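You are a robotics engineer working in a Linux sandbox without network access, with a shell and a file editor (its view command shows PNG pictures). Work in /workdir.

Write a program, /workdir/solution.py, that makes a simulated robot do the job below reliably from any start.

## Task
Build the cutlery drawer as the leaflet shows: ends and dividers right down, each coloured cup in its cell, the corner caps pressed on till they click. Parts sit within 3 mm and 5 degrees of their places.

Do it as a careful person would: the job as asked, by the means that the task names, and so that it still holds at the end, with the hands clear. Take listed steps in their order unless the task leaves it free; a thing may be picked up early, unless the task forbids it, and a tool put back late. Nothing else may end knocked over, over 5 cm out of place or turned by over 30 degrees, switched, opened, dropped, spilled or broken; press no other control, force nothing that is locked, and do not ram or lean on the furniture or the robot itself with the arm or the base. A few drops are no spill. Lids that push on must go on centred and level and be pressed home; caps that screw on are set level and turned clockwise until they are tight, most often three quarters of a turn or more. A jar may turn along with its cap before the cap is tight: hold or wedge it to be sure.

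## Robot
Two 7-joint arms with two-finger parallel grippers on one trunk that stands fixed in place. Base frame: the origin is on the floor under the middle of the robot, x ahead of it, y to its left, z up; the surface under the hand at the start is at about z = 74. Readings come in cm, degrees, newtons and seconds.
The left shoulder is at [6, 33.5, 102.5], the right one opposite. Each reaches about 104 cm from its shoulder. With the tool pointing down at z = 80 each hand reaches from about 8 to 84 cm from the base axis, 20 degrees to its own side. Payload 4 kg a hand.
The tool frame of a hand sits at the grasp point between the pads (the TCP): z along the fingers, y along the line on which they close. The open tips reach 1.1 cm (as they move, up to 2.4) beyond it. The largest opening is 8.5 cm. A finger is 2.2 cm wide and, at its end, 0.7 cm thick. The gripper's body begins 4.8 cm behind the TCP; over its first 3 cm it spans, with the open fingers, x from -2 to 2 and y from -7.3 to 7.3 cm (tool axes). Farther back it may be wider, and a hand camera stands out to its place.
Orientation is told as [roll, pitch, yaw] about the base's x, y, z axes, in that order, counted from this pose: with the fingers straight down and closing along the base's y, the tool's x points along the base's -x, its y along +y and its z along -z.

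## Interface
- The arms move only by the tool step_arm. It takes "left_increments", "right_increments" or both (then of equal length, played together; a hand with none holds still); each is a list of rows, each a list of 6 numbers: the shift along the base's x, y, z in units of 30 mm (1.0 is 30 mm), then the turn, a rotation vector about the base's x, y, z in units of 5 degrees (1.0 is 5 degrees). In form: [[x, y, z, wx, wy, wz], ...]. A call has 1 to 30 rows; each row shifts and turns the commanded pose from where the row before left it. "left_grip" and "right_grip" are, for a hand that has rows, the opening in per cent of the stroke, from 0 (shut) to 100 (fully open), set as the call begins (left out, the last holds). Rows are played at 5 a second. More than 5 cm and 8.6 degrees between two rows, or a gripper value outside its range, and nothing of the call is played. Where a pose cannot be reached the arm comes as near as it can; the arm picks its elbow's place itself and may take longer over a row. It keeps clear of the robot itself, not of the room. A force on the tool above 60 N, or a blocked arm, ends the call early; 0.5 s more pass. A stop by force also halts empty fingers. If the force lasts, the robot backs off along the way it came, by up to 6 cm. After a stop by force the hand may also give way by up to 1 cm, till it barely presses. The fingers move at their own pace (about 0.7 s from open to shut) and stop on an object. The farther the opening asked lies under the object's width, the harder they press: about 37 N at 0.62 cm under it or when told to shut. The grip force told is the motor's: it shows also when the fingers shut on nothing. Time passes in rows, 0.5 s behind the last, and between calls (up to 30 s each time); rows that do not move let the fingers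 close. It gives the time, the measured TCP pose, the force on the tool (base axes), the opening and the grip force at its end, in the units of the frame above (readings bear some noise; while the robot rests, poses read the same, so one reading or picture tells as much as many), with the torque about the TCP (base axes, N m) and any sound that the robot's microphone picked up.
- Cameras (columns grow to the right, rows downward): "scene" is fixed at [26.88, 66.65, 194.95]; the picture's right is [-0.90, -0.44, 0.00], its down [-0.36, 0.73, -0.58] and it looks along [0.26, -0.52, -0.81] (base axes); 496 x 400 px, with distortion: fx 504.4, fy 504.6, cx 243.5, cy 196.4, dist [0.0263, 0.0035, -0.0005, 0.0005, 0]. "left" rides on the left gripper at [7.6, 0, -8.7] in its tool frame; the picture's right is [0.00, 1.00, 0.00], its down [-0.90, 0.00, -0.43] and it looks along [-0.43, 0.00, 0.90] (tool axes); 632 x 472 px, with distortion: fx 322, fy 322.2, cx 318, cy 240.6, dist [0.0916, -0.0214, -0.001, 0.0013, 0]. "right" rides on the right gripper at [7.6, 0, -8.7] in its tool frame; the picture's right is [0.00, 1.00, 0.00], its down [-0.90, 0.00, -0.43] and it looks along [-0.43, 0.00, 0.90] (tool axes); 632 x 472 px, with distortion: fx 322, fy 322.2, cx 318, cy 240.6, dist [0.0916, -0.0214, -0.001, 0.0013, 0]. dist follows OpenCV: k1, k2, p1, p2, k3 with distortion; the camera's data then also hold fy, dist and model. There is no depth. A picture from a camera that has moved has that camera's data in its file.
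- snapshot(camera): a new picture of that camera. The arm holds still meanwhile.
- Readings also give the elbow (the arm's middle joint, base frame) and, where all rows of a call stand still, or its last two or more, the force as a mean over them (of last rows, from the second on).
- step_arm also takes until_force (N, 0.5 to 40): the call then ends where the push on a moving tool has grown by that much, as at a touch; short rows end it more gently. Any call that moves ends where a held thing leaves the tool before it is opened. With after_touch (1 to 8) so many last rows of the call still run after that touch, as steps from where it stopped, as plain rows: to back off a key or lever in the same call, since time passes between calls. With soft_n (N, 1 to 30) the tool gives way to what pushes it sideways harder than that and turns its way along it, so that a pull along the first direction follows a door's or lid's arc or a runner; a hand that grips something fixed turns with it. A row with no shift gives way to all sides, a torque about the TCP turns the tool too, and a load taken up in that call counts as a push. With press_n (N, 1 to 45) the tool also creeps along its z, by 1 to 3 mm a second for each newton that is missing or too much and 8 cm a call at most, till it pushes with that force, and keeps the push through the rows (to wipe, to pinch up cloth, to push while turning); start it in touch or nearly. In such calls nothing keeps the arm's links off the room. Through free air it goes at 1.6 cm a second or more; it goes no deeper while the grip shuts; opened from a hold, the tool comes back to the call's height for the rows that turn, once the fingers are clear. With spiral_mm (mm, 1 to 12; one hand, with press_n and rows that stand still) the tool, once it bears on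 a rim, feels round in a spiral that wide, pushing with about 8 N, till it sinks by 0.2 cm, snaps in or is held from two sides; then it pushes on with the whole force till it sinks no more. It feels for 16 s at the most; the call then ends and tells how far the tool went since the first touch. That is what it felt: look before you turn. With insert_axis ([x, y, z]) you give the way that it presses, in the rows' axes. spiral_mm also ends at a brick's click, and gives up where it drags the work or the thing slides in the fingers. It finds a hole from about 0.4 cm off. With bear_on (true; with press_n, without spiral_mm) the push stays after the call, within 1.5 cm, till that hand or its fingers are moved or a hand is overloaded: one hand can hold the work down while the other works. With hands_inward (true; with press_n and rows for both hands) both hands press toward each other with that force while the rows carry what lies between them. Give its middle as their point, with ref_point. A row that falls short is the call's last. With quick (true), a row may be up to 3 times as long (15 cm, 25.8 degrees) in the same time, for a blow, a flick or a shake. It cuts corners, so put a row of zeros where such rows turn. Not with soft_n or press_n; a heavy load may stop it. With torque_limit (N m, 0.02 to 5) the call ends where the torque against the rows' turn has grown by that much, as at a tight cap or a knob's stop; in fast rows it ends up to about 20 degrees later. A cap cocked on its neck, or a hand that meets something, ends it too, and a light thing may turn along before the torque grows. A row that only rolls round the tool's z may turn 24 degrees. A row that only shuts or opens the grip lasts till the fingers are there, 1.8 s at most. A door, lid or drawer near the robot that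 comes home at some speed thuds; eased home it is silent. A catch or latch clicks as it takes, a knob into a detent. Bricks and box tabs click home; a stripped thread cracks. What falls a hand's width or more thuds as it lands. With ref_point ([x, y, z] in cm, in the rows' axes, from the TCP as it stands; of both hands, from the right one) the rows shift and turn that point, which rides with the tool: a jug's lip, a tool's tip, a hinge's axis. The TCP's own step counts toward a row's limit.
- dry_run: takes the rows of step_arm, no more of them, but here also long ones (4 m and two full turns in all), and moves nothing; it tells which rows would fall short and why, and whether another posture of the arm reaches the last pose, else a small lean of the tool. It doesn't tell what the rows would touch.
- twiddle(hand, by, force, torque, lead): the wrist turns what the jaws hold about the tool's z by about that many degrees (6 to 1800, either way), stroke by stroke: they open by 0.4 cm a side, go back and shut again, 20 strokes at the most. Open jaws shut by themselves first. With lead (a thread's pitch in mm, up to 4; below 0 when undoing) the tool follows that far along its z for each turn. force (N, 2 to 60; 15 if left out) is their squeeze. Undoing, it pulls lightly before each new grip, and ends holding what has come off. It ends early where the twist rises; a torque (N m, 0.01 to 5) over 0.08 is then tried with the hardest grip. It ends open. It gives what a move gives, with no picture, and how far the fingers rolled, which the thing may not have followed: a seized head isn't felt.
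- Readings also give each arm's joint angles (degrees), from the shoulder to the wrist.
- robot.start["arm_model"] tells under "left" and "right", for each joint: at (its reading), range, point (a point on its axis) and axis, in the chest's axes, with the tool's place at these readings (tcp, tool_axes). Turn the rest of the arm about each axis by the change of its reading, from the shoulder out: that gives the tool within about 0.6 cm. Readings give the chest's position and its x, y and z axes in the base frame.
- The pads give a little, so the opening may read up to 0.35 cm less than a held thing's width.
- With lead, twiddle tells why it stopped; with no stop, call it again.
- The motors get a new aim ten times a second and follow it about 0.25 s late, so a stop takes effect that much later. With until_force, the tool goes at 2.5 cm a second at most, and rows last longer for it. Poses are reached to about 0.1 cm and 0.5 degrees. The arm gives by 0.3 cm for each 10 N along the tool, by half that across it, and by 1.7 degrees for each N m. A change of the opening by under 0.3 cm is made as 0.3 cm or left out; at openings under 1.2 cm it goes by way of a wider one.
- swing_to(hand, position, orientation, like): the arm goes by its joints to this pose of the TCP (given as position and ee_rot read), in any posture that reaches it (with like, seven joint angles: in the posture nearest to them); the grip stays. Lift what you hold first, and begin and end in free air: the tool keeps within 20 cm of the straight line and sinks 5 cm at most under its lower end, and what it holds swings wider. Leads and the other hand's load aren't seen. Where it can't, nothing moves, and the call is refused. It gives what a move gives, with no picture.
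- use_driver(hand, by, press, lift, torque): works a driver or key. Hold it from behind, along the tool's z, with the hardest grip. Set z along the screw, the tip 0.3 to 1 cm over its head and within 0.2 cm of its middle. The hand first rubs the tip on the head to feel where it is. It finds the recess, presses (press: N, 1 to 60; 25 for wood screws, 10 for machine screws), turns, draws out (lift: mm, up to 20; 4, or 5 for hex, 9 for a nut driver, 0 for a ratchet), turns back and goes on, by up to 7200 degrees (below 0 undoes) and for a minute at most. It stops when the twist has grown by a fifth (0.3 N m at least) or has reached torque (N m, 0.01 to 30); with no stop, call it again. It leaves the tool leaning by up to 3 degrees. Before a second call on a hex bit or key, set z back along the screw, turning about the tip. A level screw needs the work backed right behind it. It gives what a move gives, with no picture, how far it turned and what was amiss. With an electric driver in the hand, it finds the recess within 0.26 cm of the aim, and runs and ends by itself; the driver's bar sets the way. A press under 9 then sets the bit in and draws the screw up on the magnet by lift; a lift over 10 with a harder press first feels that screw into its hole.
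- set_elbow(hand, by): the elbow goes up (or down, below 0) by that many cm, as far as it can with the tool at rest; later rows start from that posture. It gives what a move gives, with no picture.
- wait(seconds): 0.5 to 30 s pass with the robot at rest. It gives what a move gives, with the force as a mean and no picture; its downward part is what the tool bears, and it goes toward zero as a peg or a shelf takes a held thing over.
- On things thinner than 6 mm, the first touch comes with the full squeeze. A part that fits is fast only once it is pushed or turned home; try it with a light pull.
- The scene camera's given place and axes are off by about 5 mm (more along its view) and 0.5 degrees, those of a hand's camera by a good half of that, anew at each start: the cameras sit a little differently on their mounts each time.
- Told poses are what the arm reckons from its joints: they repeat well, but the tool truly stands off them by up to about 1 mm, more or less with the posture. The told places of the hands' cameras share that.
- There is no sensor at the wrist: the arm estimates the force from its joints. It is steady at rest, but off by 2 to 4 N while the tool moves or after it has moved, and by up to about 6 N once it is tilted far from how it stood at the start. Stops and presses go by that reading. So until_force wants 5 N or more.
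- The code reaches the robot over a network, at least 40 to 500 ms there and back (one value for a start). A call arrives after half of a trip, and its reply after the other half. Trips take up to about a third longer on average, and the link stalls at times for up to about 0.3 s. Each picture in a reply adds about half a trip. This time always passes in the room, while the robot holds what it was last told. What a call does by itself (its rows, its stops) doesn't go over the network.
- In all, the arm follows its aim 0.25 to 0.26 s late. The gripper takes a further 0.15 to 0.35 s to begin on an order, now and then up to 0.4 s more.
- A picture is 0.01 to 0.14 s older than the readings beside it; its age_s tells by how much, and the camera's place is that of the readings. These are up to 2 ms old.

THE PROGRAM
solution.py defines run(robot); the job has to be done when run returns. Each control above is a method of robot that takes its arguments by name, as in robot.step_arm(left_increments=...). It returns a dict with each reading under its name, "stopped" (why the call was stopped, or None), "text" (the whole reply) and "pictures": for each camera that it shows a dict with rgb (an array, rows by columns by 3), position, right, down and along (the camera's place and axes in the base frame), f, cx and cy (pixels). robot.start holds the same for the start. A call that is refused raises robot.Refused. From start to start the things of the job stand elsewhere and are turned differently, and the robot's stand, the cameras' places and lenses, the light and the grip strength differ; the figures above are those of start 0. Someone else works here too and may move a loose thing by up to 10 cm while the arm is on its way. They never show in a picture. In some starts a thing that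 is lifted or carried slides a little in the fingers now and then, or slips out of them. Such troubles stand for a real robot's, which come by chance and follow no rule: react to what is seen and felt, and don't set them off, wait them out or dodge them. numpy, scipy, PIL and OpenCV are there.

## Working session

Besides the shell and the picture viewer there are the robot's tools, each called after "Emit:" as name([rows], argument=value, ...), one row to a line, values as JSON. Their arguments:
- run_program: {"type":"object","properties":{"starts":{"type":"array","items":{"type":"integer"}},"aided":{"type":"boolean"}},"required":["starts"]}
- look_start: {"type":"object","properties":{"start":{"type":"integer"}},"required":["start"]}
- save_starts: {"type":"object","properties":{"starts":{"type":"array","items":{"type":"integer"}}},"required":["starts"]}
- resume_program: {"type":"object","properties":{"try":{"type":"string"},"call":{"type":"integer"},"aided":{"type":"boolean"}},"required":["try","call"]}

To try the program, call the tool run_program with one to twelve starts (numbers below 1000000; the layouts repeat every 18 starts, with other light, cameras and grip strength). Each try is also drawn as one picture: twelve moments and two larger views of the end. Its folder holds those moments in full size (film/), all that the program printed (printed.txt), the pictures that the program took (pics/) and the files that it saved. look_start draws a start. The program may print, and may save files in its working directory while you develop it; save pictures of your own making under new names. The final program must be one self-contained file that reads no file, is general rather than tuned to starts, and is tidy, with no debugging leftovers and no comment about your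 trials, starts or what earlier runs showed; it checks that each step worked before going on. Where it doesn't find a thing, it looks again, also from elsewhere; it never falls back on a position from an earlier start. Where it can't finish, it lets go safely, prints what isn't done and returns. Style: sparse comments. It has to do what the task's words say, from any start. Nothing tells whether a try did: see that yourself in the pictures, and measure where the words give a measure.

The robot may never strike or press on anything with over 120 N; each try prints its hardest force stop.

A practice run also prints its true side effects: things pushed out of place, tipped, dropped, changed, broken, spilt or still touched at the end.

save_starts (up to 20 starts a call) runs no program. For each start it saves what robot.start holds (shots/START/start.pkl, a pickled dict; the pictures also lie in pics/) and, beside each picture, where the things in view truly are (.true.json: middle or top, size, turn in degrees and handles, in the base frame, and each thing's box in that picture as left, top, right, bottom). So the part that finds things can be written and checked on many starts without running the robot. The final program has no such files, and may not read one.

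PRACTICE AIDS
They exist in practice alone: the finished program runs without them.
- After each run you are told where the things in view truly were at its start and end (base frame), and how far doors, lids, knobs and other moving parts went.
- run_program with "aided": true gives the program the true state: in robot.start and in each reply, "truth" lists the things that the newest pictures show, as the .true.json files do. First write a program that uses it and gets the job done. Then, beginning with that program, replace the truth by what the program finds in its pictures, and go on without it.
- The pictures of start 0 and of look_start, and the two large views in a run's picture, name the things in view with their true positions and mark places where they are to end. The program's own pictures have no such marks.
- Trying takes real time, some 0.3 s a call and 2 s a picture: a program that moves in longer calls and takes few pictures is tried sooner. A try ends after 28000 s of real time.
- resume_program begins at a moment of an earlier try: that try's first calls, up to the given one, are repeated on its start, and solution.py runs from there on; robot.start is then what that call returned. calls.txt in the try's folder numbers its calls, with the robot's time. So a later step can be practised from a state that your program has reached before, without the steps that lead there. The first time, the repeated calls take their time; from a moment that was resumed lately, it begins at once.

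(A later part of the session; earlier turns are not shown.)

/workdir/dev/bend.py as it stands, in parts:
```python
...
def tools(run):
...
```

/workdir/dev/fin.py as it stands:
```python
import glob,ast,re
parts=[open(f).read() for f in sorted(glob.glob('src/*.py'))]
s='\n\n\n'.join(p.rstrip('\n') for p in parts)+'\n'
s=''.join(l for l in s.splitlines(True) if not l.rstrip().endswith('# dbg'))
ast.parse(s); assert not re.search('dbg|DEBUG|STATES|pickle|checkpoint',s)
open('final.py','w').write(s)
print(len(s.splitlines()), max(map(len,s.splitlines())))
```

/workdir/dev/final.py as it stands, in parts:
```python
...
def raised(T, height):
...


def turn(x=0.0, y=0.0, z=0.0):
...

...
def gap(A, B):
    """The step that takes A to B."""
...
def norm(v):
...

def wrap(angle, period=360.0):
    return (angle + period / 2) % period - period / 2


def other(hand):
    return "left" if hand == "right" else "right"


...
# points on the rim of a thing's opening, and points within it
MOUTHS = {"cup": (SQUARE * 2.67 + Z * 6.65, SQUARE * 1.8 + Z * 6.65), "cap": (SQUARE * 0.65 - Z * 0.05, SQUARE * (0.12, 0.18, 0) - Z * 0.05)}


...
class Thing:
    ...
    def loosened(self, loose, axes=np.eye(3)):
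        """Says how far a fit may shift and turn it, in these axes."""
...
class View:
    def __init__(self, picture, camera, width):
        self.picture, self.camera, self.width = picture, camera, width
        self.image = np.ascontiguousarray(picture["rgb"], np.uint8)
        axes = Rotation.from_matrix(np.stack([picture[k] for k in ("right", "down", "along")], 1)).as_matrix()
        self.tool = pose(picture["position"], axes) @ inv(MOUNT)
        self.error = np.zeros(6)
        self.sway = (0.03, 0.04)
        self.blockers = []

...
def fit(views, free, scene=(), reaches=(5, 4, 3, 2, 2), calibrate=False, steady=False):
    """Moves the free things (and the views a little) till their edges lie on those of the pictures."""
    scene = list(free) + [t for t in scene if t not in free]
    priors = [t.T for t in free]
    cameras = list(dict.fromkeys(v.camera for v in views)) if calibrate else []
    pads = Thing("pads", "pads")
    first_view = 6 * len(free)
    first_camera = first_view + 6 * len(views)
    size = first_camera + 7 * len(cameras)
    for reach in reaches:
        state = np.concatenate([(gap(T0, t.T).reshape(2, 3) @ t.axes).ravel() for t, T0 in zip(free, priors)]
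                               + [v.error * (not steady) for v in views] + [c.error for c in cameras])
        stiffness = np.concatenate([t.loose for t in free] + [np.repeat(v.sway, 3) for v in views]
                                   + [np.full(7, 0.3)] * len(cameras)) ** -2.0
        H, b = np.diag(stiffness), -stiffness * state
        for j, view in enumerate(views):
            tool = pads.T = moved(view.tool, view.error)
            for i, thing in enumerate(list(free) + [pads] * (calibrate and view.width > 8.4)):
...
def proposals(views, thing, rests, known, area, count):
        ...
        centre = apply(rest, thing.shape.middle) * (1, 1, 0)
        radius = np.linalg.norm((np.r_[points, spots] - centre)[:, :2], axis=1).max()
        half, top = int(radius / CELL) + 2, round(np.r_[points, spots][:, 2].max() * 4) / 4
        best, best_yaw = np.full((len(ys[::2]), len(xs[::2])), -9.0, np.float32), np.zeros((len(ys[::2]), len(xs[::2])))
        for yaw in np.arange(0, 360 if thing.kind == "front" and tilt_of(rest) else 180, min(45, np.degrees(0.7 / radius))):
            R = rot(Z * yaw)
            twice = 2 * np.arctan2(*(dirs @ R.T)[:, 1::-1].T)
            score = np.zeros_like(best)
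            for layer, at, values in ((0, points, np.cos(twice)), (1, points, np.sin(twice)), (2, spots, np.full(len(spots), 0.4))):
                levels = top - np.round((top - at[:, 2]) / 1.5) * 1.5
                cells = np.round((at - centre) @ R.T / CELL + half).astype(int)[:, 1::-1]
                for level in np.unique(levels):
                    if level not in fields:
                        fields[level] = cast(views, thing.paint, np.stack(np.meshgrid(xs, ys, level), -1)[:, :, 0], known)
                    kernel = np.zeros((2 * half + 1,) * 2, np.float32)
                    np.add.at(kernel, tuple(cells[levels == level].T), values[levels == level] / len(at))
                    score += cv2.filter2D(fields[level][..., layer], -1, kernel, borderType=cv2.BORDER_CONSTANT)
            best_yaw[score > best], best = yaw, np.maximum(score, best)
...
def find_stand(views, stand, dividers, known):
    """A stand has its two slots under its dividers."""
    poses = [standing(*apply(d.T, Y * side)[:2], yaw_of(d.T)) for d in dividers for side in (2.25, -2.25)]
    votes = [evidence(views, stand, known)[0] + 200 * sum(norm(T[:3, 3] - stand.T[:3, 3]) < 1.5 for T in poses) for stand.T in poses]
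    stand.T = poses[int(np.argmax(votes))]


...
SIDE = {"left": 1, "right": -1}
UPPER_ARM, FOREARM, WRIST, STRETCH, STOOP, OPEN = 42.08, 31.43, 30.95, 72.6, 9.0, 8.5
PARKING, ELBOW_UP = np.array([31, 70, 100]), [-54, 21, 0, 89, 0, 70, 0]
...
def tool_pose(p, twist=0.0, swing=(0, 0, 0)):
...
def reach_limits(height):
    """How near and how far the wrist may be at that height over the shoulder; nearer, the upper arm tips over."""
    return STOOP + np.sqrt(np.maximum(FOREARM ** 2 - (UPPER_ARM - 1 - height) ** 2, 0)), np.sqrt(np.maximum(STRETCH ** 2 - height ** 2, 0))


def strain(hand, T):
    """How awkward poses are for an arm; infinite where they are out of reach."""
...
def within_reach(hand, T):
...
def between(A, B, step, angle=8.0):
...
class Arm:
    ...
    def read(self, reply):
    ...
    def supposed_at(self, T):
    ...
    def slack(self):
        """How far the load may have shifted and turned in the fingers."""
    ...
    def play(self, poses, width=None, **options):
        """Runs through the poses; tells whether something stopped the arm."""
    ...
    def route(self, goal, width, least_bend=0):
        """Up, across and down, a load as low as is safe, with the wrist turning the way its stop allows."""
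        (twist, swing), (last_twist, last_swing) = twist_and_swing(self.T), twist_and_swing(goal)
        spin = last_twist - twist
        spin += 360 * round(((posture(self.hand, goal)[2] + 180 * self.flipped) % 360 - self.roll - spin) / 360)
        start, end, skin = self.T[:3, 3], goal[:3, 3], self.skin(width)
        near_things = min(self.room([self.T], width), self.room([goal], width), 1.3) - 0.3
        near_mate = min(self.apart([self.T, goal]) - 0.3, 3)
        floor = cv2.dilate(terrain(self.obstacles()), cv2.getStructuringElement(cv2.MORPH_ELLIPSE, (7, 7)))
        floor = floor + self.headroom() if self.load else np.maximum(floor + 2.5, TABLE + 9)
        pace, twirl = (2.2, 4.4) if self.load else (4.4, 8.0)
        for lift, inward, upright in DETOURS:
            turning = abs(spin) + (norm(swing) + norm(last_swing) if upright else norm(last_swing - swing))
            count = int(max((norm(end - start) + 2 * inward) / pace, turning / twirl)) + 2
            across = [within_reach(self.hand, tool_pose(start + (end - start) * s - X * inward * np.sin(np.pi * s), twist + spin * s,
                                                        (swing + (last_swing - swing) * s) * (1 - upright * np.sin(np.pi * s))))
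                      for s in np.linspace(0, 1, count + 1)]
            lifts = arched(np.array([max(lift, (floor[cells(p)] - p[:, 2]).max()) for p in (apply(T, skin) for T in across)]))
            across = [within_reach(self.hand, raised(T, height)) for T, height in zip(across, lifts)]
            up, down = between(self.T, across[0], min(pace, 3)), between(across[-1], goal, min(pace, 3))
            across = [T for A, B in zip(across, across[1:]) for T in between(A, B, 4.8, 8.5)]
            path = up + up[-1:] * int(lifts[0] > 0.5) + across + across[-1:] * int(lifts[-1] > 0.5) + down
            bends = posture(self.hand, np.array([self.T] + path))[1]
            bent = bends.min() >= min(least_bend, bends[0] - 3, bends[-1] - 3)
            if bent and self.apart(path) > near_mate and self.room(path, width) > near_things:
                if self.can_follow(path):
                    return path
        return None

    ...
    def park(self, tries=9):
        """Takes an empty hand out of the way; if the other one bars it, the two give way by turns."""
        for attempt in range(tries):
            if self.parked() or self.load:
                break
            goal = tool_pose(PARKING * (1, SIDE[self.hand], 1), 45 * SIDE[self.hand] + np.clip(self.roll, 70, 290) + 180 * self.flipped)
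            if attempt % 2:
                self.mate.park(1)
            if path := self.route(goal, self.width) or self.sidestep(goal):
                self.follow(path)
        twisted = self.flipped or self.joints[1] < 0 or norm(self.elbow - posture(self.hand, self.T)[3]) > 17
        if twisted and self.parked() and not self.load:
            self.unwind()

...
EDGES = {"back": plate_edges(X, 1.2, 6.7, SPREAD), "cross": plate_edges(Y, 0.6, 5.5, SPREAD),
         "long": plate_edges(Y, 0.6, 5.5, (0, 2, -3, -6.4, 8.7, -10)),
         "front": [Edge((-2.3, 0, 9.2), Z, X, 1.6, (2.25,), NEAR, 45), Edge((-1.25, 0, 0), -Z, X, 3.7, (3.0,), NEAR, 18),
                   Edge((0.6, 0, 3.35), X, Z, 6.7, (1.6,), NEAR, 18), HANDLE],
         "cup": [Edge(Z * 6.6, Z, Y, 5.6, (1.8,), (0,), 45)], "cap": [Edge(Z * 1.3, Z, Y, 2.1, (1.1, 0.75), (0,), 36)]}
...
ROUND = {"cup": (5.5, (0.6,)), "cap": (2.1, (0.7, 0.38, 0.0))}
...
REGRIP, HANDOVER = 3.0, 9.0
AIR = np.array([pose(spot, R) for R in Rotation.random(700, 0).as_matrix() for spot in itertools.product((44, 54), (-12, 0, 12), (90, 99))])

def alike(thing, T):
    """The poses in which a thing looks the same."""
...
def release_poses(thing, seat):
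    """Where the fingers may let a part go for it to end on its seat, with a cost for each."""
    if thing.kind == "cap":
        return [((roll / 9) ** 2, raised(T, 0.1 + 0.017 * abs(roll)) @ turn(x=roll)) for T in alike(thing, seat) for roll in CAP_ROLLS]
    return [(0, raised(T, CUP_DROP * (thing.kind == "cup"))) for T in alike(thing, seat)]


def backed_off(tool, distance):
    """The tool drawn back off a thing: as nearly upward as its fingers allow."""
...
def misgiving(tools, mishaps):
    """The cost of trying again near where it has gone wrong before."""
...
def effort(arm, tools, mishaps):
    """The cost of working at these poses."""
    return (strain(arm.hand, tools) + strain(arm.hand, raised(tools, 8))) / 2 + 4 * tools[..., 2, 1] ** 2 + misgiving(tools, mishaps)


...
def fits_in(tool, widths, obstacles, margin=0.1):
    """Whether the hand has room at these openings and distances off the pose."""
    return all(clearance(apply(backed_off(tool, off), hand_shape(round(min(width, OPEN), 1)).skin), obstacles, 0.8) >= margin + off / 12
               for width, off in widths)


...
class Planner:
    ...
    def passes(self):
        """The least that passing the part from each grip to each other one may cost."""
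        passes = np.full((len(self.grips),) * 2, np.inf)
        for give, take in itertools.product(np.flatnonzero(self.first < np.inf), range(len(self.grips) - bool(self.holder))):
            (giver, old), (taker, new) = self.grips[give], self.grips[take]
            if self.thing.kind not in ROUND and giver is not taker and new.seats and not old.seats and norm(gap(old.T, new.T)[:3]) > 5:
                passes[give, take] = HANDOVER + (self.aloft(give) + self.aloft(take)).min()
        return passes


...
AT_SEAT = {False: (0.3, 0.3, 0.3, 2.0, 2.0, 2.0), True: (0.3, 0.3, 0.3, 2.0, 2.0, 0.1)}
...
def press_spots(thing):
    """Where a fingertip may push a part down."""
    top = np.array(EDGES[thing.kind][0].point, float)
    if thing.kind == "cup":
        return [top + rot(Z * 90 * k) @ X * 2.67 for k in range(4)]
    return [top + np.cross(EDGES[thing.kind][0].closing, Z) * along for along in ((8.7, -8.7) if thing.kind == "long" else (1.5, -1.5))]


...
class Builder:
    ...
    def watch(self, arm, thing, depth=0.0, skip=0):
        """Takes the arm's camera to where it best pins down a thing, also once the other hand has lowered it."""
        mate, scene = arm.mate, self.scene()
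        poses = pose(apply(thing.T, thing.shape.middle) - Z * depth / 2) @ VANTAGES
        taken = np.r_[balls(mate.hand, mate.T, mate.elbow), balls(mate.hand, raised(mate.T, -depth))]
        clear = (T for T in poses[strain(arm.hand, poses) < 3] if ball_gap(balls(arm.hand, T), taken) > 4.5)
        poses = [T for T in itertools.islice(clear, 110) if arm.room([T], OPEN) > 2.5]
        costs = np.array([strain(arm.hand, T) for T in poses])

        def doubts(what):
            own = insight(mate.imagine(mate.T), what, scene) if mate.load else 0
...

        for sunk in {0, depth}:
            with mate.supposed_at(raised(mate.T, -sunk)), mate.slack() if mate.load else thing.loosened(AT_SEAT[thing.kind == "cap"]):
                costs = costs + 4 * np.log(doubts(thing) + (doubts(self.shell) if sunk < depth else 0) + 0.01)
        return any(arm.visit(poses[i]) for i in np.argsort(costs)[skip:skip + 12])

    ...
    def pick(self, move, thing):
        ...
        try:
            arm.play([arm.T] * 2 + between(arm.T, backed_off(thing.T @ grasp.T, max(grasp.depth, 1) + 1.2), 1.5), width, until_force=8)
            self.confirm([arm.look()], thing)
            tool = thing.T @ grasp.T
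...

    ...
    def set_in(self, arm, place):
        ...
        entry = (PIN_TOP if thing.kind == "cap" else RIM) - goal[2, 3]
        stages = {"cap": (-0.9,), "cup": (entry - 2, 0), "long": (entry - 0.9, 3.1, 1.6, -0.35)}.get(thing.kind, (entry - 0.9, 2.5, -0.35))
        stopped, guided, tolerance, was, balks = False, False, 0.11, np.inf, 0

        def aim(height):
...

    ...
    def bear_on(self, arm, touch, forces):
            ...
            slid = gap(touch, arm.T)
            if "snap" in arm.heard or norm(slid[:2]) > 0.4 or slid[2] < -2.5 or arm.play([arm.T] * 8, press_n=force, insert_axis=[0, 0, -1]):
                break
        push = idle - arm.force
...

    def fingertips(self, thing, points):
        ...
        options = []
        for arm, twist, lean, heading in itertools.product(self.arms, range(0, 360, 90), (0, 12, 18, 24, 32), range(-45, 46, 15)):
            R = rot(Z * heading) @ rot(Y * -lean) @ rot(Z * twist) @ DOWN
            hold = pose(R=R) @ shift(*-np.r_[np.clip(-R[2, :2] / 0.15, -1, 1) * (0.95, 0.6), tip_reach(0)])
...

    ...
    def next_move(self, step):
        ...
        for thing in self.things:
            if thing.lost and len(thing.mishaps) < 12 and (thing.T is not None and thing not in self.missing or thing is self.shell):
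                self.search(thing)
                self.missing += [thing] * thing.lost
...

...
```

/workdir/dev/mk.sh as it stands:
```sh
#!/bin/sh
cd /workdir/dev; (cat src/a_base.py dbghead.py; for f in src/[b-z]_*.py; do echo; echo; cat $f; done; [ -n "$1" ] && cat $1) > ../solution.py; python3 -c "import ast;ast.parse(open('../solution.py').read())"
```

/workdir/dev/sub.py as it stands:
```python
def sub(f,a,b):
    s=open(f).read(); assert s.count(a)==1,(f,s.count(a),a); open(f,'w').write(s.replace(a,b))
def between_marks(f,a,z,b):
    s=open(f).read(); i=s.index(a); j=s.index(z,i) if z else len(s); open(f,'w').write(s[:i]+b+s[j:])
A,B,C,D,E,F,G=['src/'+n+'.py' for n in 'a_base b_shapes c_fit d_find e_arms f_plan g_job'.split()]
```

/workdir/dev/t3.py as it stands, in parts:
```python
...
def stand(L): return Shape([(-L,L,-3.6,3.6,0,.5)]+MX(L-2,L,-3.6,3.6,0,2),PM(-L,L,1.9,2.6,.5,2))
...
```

```bash
cd /workdir/dev; cat > ed10.py <<'EOF'
exec(open('sub.py').read())
sub(A,'''def wrap(angle, period=360.0):
    return (angle + period / 2) % period - period / 2


''','')
sub(A,'''def other(hand):
    return "left" if hand == "right" else "right"
''','') if 'other(' not in ''.join(open(f).read() for f in (B,C,D,E,F,G)) else print('other used')
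sub(C,"    size = first_camera + 7 * len(cameras)\n","")
sub(B,'''SQUARE * 1.8 + Z * 6.65), "cap":''','''SQUARE * 1.8 + Z * 6.65),
          "cap":''')
sub(D,'''            for layer, at, values in ((0, points, np.cos(twice)), (1, points, np.sin(twice)), (2, spots, np.full(len(spots), 0.4))):
''','''            layers = ((points, np.cos(twice)), (points, np.sin(twice)), (spots, np.full(len(spots), 0.4)))
            for layer, (at, values) in enumerate(layers):
''')
sub(D,''' < 1.5 for T in poses) for stand.T in poses]''',''' < 1.5 for T in poses)
             for stand.T in poses]''')
sub(E,'''    return STOOP + np.sqrt(np.maximum(FOREARM ** 2 - (UPPER_ARM - 1 - height) ** 2, 0)), np.sqrt(np.maximum(STRETCH ** 2 - height ** 2, 0))
''','''    near = STOOP + np.sqrt(np.maximum(FOREARM ** 2 - (UPPER_ARM - 1 - height) ** 2, 0))
    return near, np.sqrt(np.maximum(STRETCH ** 2 - height ** 2, 0))
''')
sub(E,'''            across = [within_reach(self.hand, tool_pose(start + (end - start) * s - X * inward * np.sin(np.pi * s), twist + spin * s,
                                                        (swing + (last_swing - swing) * s) * (1 - upright * np.sin(np.pi * s))))
                      for s in np.linspace(0, 1, count + 1)]
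''','''            shares = np.linspace(0, 1, count + 1)
            across = [within_reach(self.hand, tool_pose(start + (end - start) * s - X * inward * bow, twist + spin * s,
                                                        (swing + (last_swing - swing) * s) * (1 - upright * bow)))
                      for s, bow in zip(shares, np.sin(np.pi * shares))]
''')
sub(E,'''            goal = tool_pose(PARKING * (1, SIDE[self.hand], 1), 45 * SIDE[self.hand] + np.clip(self.roll, 70, 290) + 180 * self.flipped)
''','''            twist = 45 * SIDE[self.hand] + np.clip(self.roll, 70, 290) + 180 * self.flipped
            goal = tool_pose(PARKING * (1, SIDE[self.hand], 1), twist)
''')
sub(F,'''.as_matrix() for spot in itertools''','''.as_matrix()
                for spot in itertools''')
sub(F,'''turn(x=roll)) for T in alike(thing, seat) for roll''','''turn(x=roll))
                for T in alike(thing, seat) for roll''')
sub(F,'''    return (strain(arm.hand, tools) + strain(arm.hand, raised(tools, 8))) / 2 + 4 * tools[..., 2, 1] ** 2 + misgiving(tools, mishaps)
''','''    awkward = (strain(arm.hand, tools) + strain(arm.hand, raised(tools, 8))) / 2
    return awkward + 4 * tools[..., 2, 1] ** 2 + misgiving(tools, mishaps)
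''')
sub(F,'''obstacles, 0.8) >= margin + off / 12
               for width, off in widths)''','''obstacles, 0.8)
               >= margin + off / 12 for width, off in widths)''')
sub(F,'''            if self.thing.kind not in ROUND and giver is not taker and new.seats and not old.seats and norm(gap(old.T, new.T)[:3]) > 5:
''','''            useful = self.thing.kind not in ROUND and giver is not taker and new.seats and not old.seats
            if useful and norm(gap(old.T, new.T)[:3]) > 5:
''')
sub(G,'''    return [top + np.cross(EDGES[thing.kind][0].closing, Z) * along for along in ((8.7, -8.7) if thing.kind == "long" else (1.5, -1.5))]
''','''    along = np.cross(EDGES[thing.kind][0].closing, Z) * (8.7 if thing.kind == "long" else 1.5)
    return [top + along, top - along]
''')
sub(G,'''            with mate.supposed_at(raised(mate.T, -sunk)), mate.slack() if mate.load else thing.loosened(AT_SEAT[thing.kind == "cap"]):
''','''            slack = mate.slack() if mate.load else thing.loosened(AT_SEAT[thing.kind == "cap"])
            with mate.supposed_at(raised(mate.T, -sunk)), slack:
''')
sub(G,'''            arm.play([arm.T] * 2 + between(arm.T, backed_off(thing.T @ grasp.T, max(grasp.depth, 1) + 1.2), 1.5), width, until_force=8)
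''','''            near = backed_off(thing.T @ grasp.T, max(grasp.depth, 1) + 1.2)
            arm.play([arm.T] * 2 + between(arm.T, near, 1.5), width, until_force=8)
''')
sub(G,'''        stages = {"cap": (-0.9,), "cup": (entry - 2, 0), "long": (entry - 0.9, 3.1, 1.6, -0.35)}.get(thing.kind, (entry - 0.9, 2.5, -0.35))
''','''        stages = {"cap": (-0.9,), "cup": (entry - 2, 0), "long": (entry - 0.9, 3.1, 1.6, -0.35)}
        stages = stages.get(thing.kind, (entry - 0.9, 2.5, -0.35))
''')
sub(G,'''            if "snap" in arm.heard or norm(slid[:2]) > 0.4 or slid[2] < -2.5 or arm.play([arm.T] * 8, press_n=force, insert_axis=[0, 0, -1]):
''','''            over = "snap" in arm.heard or norm(slid[:2]) > 0.4 or slid[2] < -2.5
            if over or arm.play([arm.T] * 8, press_n=force, insert_axis=[0, 0, -1]):
''')
sub(G,'''        for arm, twist, lean, heading in itertools.product(self.arms, range(0, 360, 90), (0, 12, 18, 24, 32), range(-45, 46, 15)):
''','''        ways = itertools.product(self.arms, range(0, 360, 90), (0, 12, 18, 24, 32), range(-45, 46, 15))
        for arm, twist, lean, heading in ways:
''')
sub(G,'''            if thing.lost and len(thing.mishaps) < 12 and (thing.T is not None and thing not in self.missing or thing is self.shell):
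''','''            wanted = thing.T is not None and thing not in self.missing or thing is self.shell
            if thing.lost and len(thing.mishaps) < 12 and wanted:
''')
s=open(A).read().rstrip('\n')+'\n'; open(A,'w').write(s)
EOF
python3 ed10.py; python3 fin.py; ./mk.sh; cat tail_drop.py tail_inj.py
```

```text
2156 129


def run(robot):
    b = Builder(robot); b.survey()
    rng = np.random.default_rng(int(abs(b.shell.T[0, 3]) * 1000))
    DROPS = []
    L, R = b.arms
    for k in (9, 11, 12, 6, 8, 2, 4, 0, 1):
        step = b.steps[k]
        try:
            loose = [t for t in b.things if t.paint == step.paint and not t.lost]
            goals = release_poses(loose[0], b.shell.T @ step.seat)
            move, thing = min(((plan(b.arms, t, goals), t) for t in loose), key=lambda m: m[0].cost)
            if move.cost == np.inf:
                move = plan_relay(b.arms, thing, goals, b.spots)
            b.pick(move, thing); arm = move.arm
            if k == 9:
                T0 = arm.T
                s = SIDE[arm.hand]
                arm.travel(tool_pose((55, 8 * s, 108), 180 + 0 * s, (-60 * s, 0, 0)))
                c = apply(thing.T, (0, 0, 0.6))
                for el in (10, 30):
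                    T = viewing(c, 90 * s, el, 20)
                    with contextlib.suppress(Trouble):
                        arm.mate.travel(T, OPEN); arm.mate.look(); dbg('underside', len(STATES) - 1, c)
                arm.mate.park(); arm.travel(T0)
            path = arm.route(raised(move.goal, 9 if k < 9 else 3) @ arm.hold, arm.width)
            n = min(int(rng.integers(3, 8)), len(path) - 3)
            arm.play(path[:n - 2]); arm.load = None; thing.lost = True
            at = path[n] @ inv(arm.hold)
            arm.play(path[n - 2:n + 3], arm.width + 1.5)
            arm.line(within_reach(arm.hand, raised(arm.T, 8)))
            centre = np.r_[at[:2, 3], TABLE + 2]; first = len(STATES)
            for a in sorted(b.arms, key=lambda a: norm(SHOULDER[a.hand] - centre))[:1]:
                a.mate.park()
                for heading, el in ((0, 60), (90, 60), (-90, 60), (180, 80), (45 * SIDE[a.hand], 45), (-45 * SIDE[a.hand], 45)):
                    T = viewing(centre, heading, el, 36)
                    p = strain(a.hand, T) < np.inf and a.route(T, OPEN)
                    if p and a.follow(p + [T], OPEN): a.look()
            DROPS.append((b.things.index(thing), at, first, len(STATES))); pickle.dump(DROPS, open('drops.pkl', 'wb'))
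            dbg('dropped', step.name, n, at[:3, 3], first, len(STATES), arm.heard); arm.heard = ''
        except Trouble as t:
            dbg('!!', t)
            for a in b.arms:
                if a.load: a.load.lost = True; a.load = None; a.grip(OPEN)
    for a in b.arms: a.park()
    for d, lean in ((12, 45), (7, 45), (5, 45), (3.5, 45), (3.5, 35), (3.5, 25)):
        TL = tool_pose((55 + d / 2, 0.5, 105), 180, (-lean, 0, 0)); TR = tool_pose((55 - d / 2, -0.5, 105), 90, (lean, 0, 0))
        if d == 12:
            L.travel(TL @ shift(z=-12), 7.5); R.travel(TR @ shift(z=-12), 2.2)
        L.line(TL, 1.0, 2, until_force=10); R.line(TR, 1.0, 2, until_force=10)
        dbg('meet', d, lean, gap(TL, L.T), gap(TR, R.T), L.force, R.force, L.apart([L.T]))


def run(robot):
    import traceback
    global TRIES
    TRIES = 6
    b = Builder(robot); b.survey()
    rng = np.random.default_rng(int(abs(b.shell.T[0, 3]) * 1000))
    real_travel, todo = Arm.travel, []

    def travel(self, goal, width=None):
        if self.load and todo and todo[-1] == self.load.paint:
            todo.pop()
            path = self.route(goal, self.width)
            if path and len(path) > 8:
                n = int(rng.integers(3, len(path) - 2))
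                self.play(path[:n - 2]); thing = self.load; self.load = None
                self.play(path[n - 2:n + 2], self.width + 0.7)
                self.load = thing; self.put(self.T); dbg('    injected', n, len(path)); self.drop()
        real_travel(self, goal, width)

    Arm.travel = travel
    for step in b.steps[:6]:
        todo[:] = [step.paint]
        try:
            ok = b.carry_out(step)
        except Exception:
            ok = False; dbg(traceback.format_exc())
        print(step.name, ok)
        if not ok: b.withdraw()
    b.withdraw()
```

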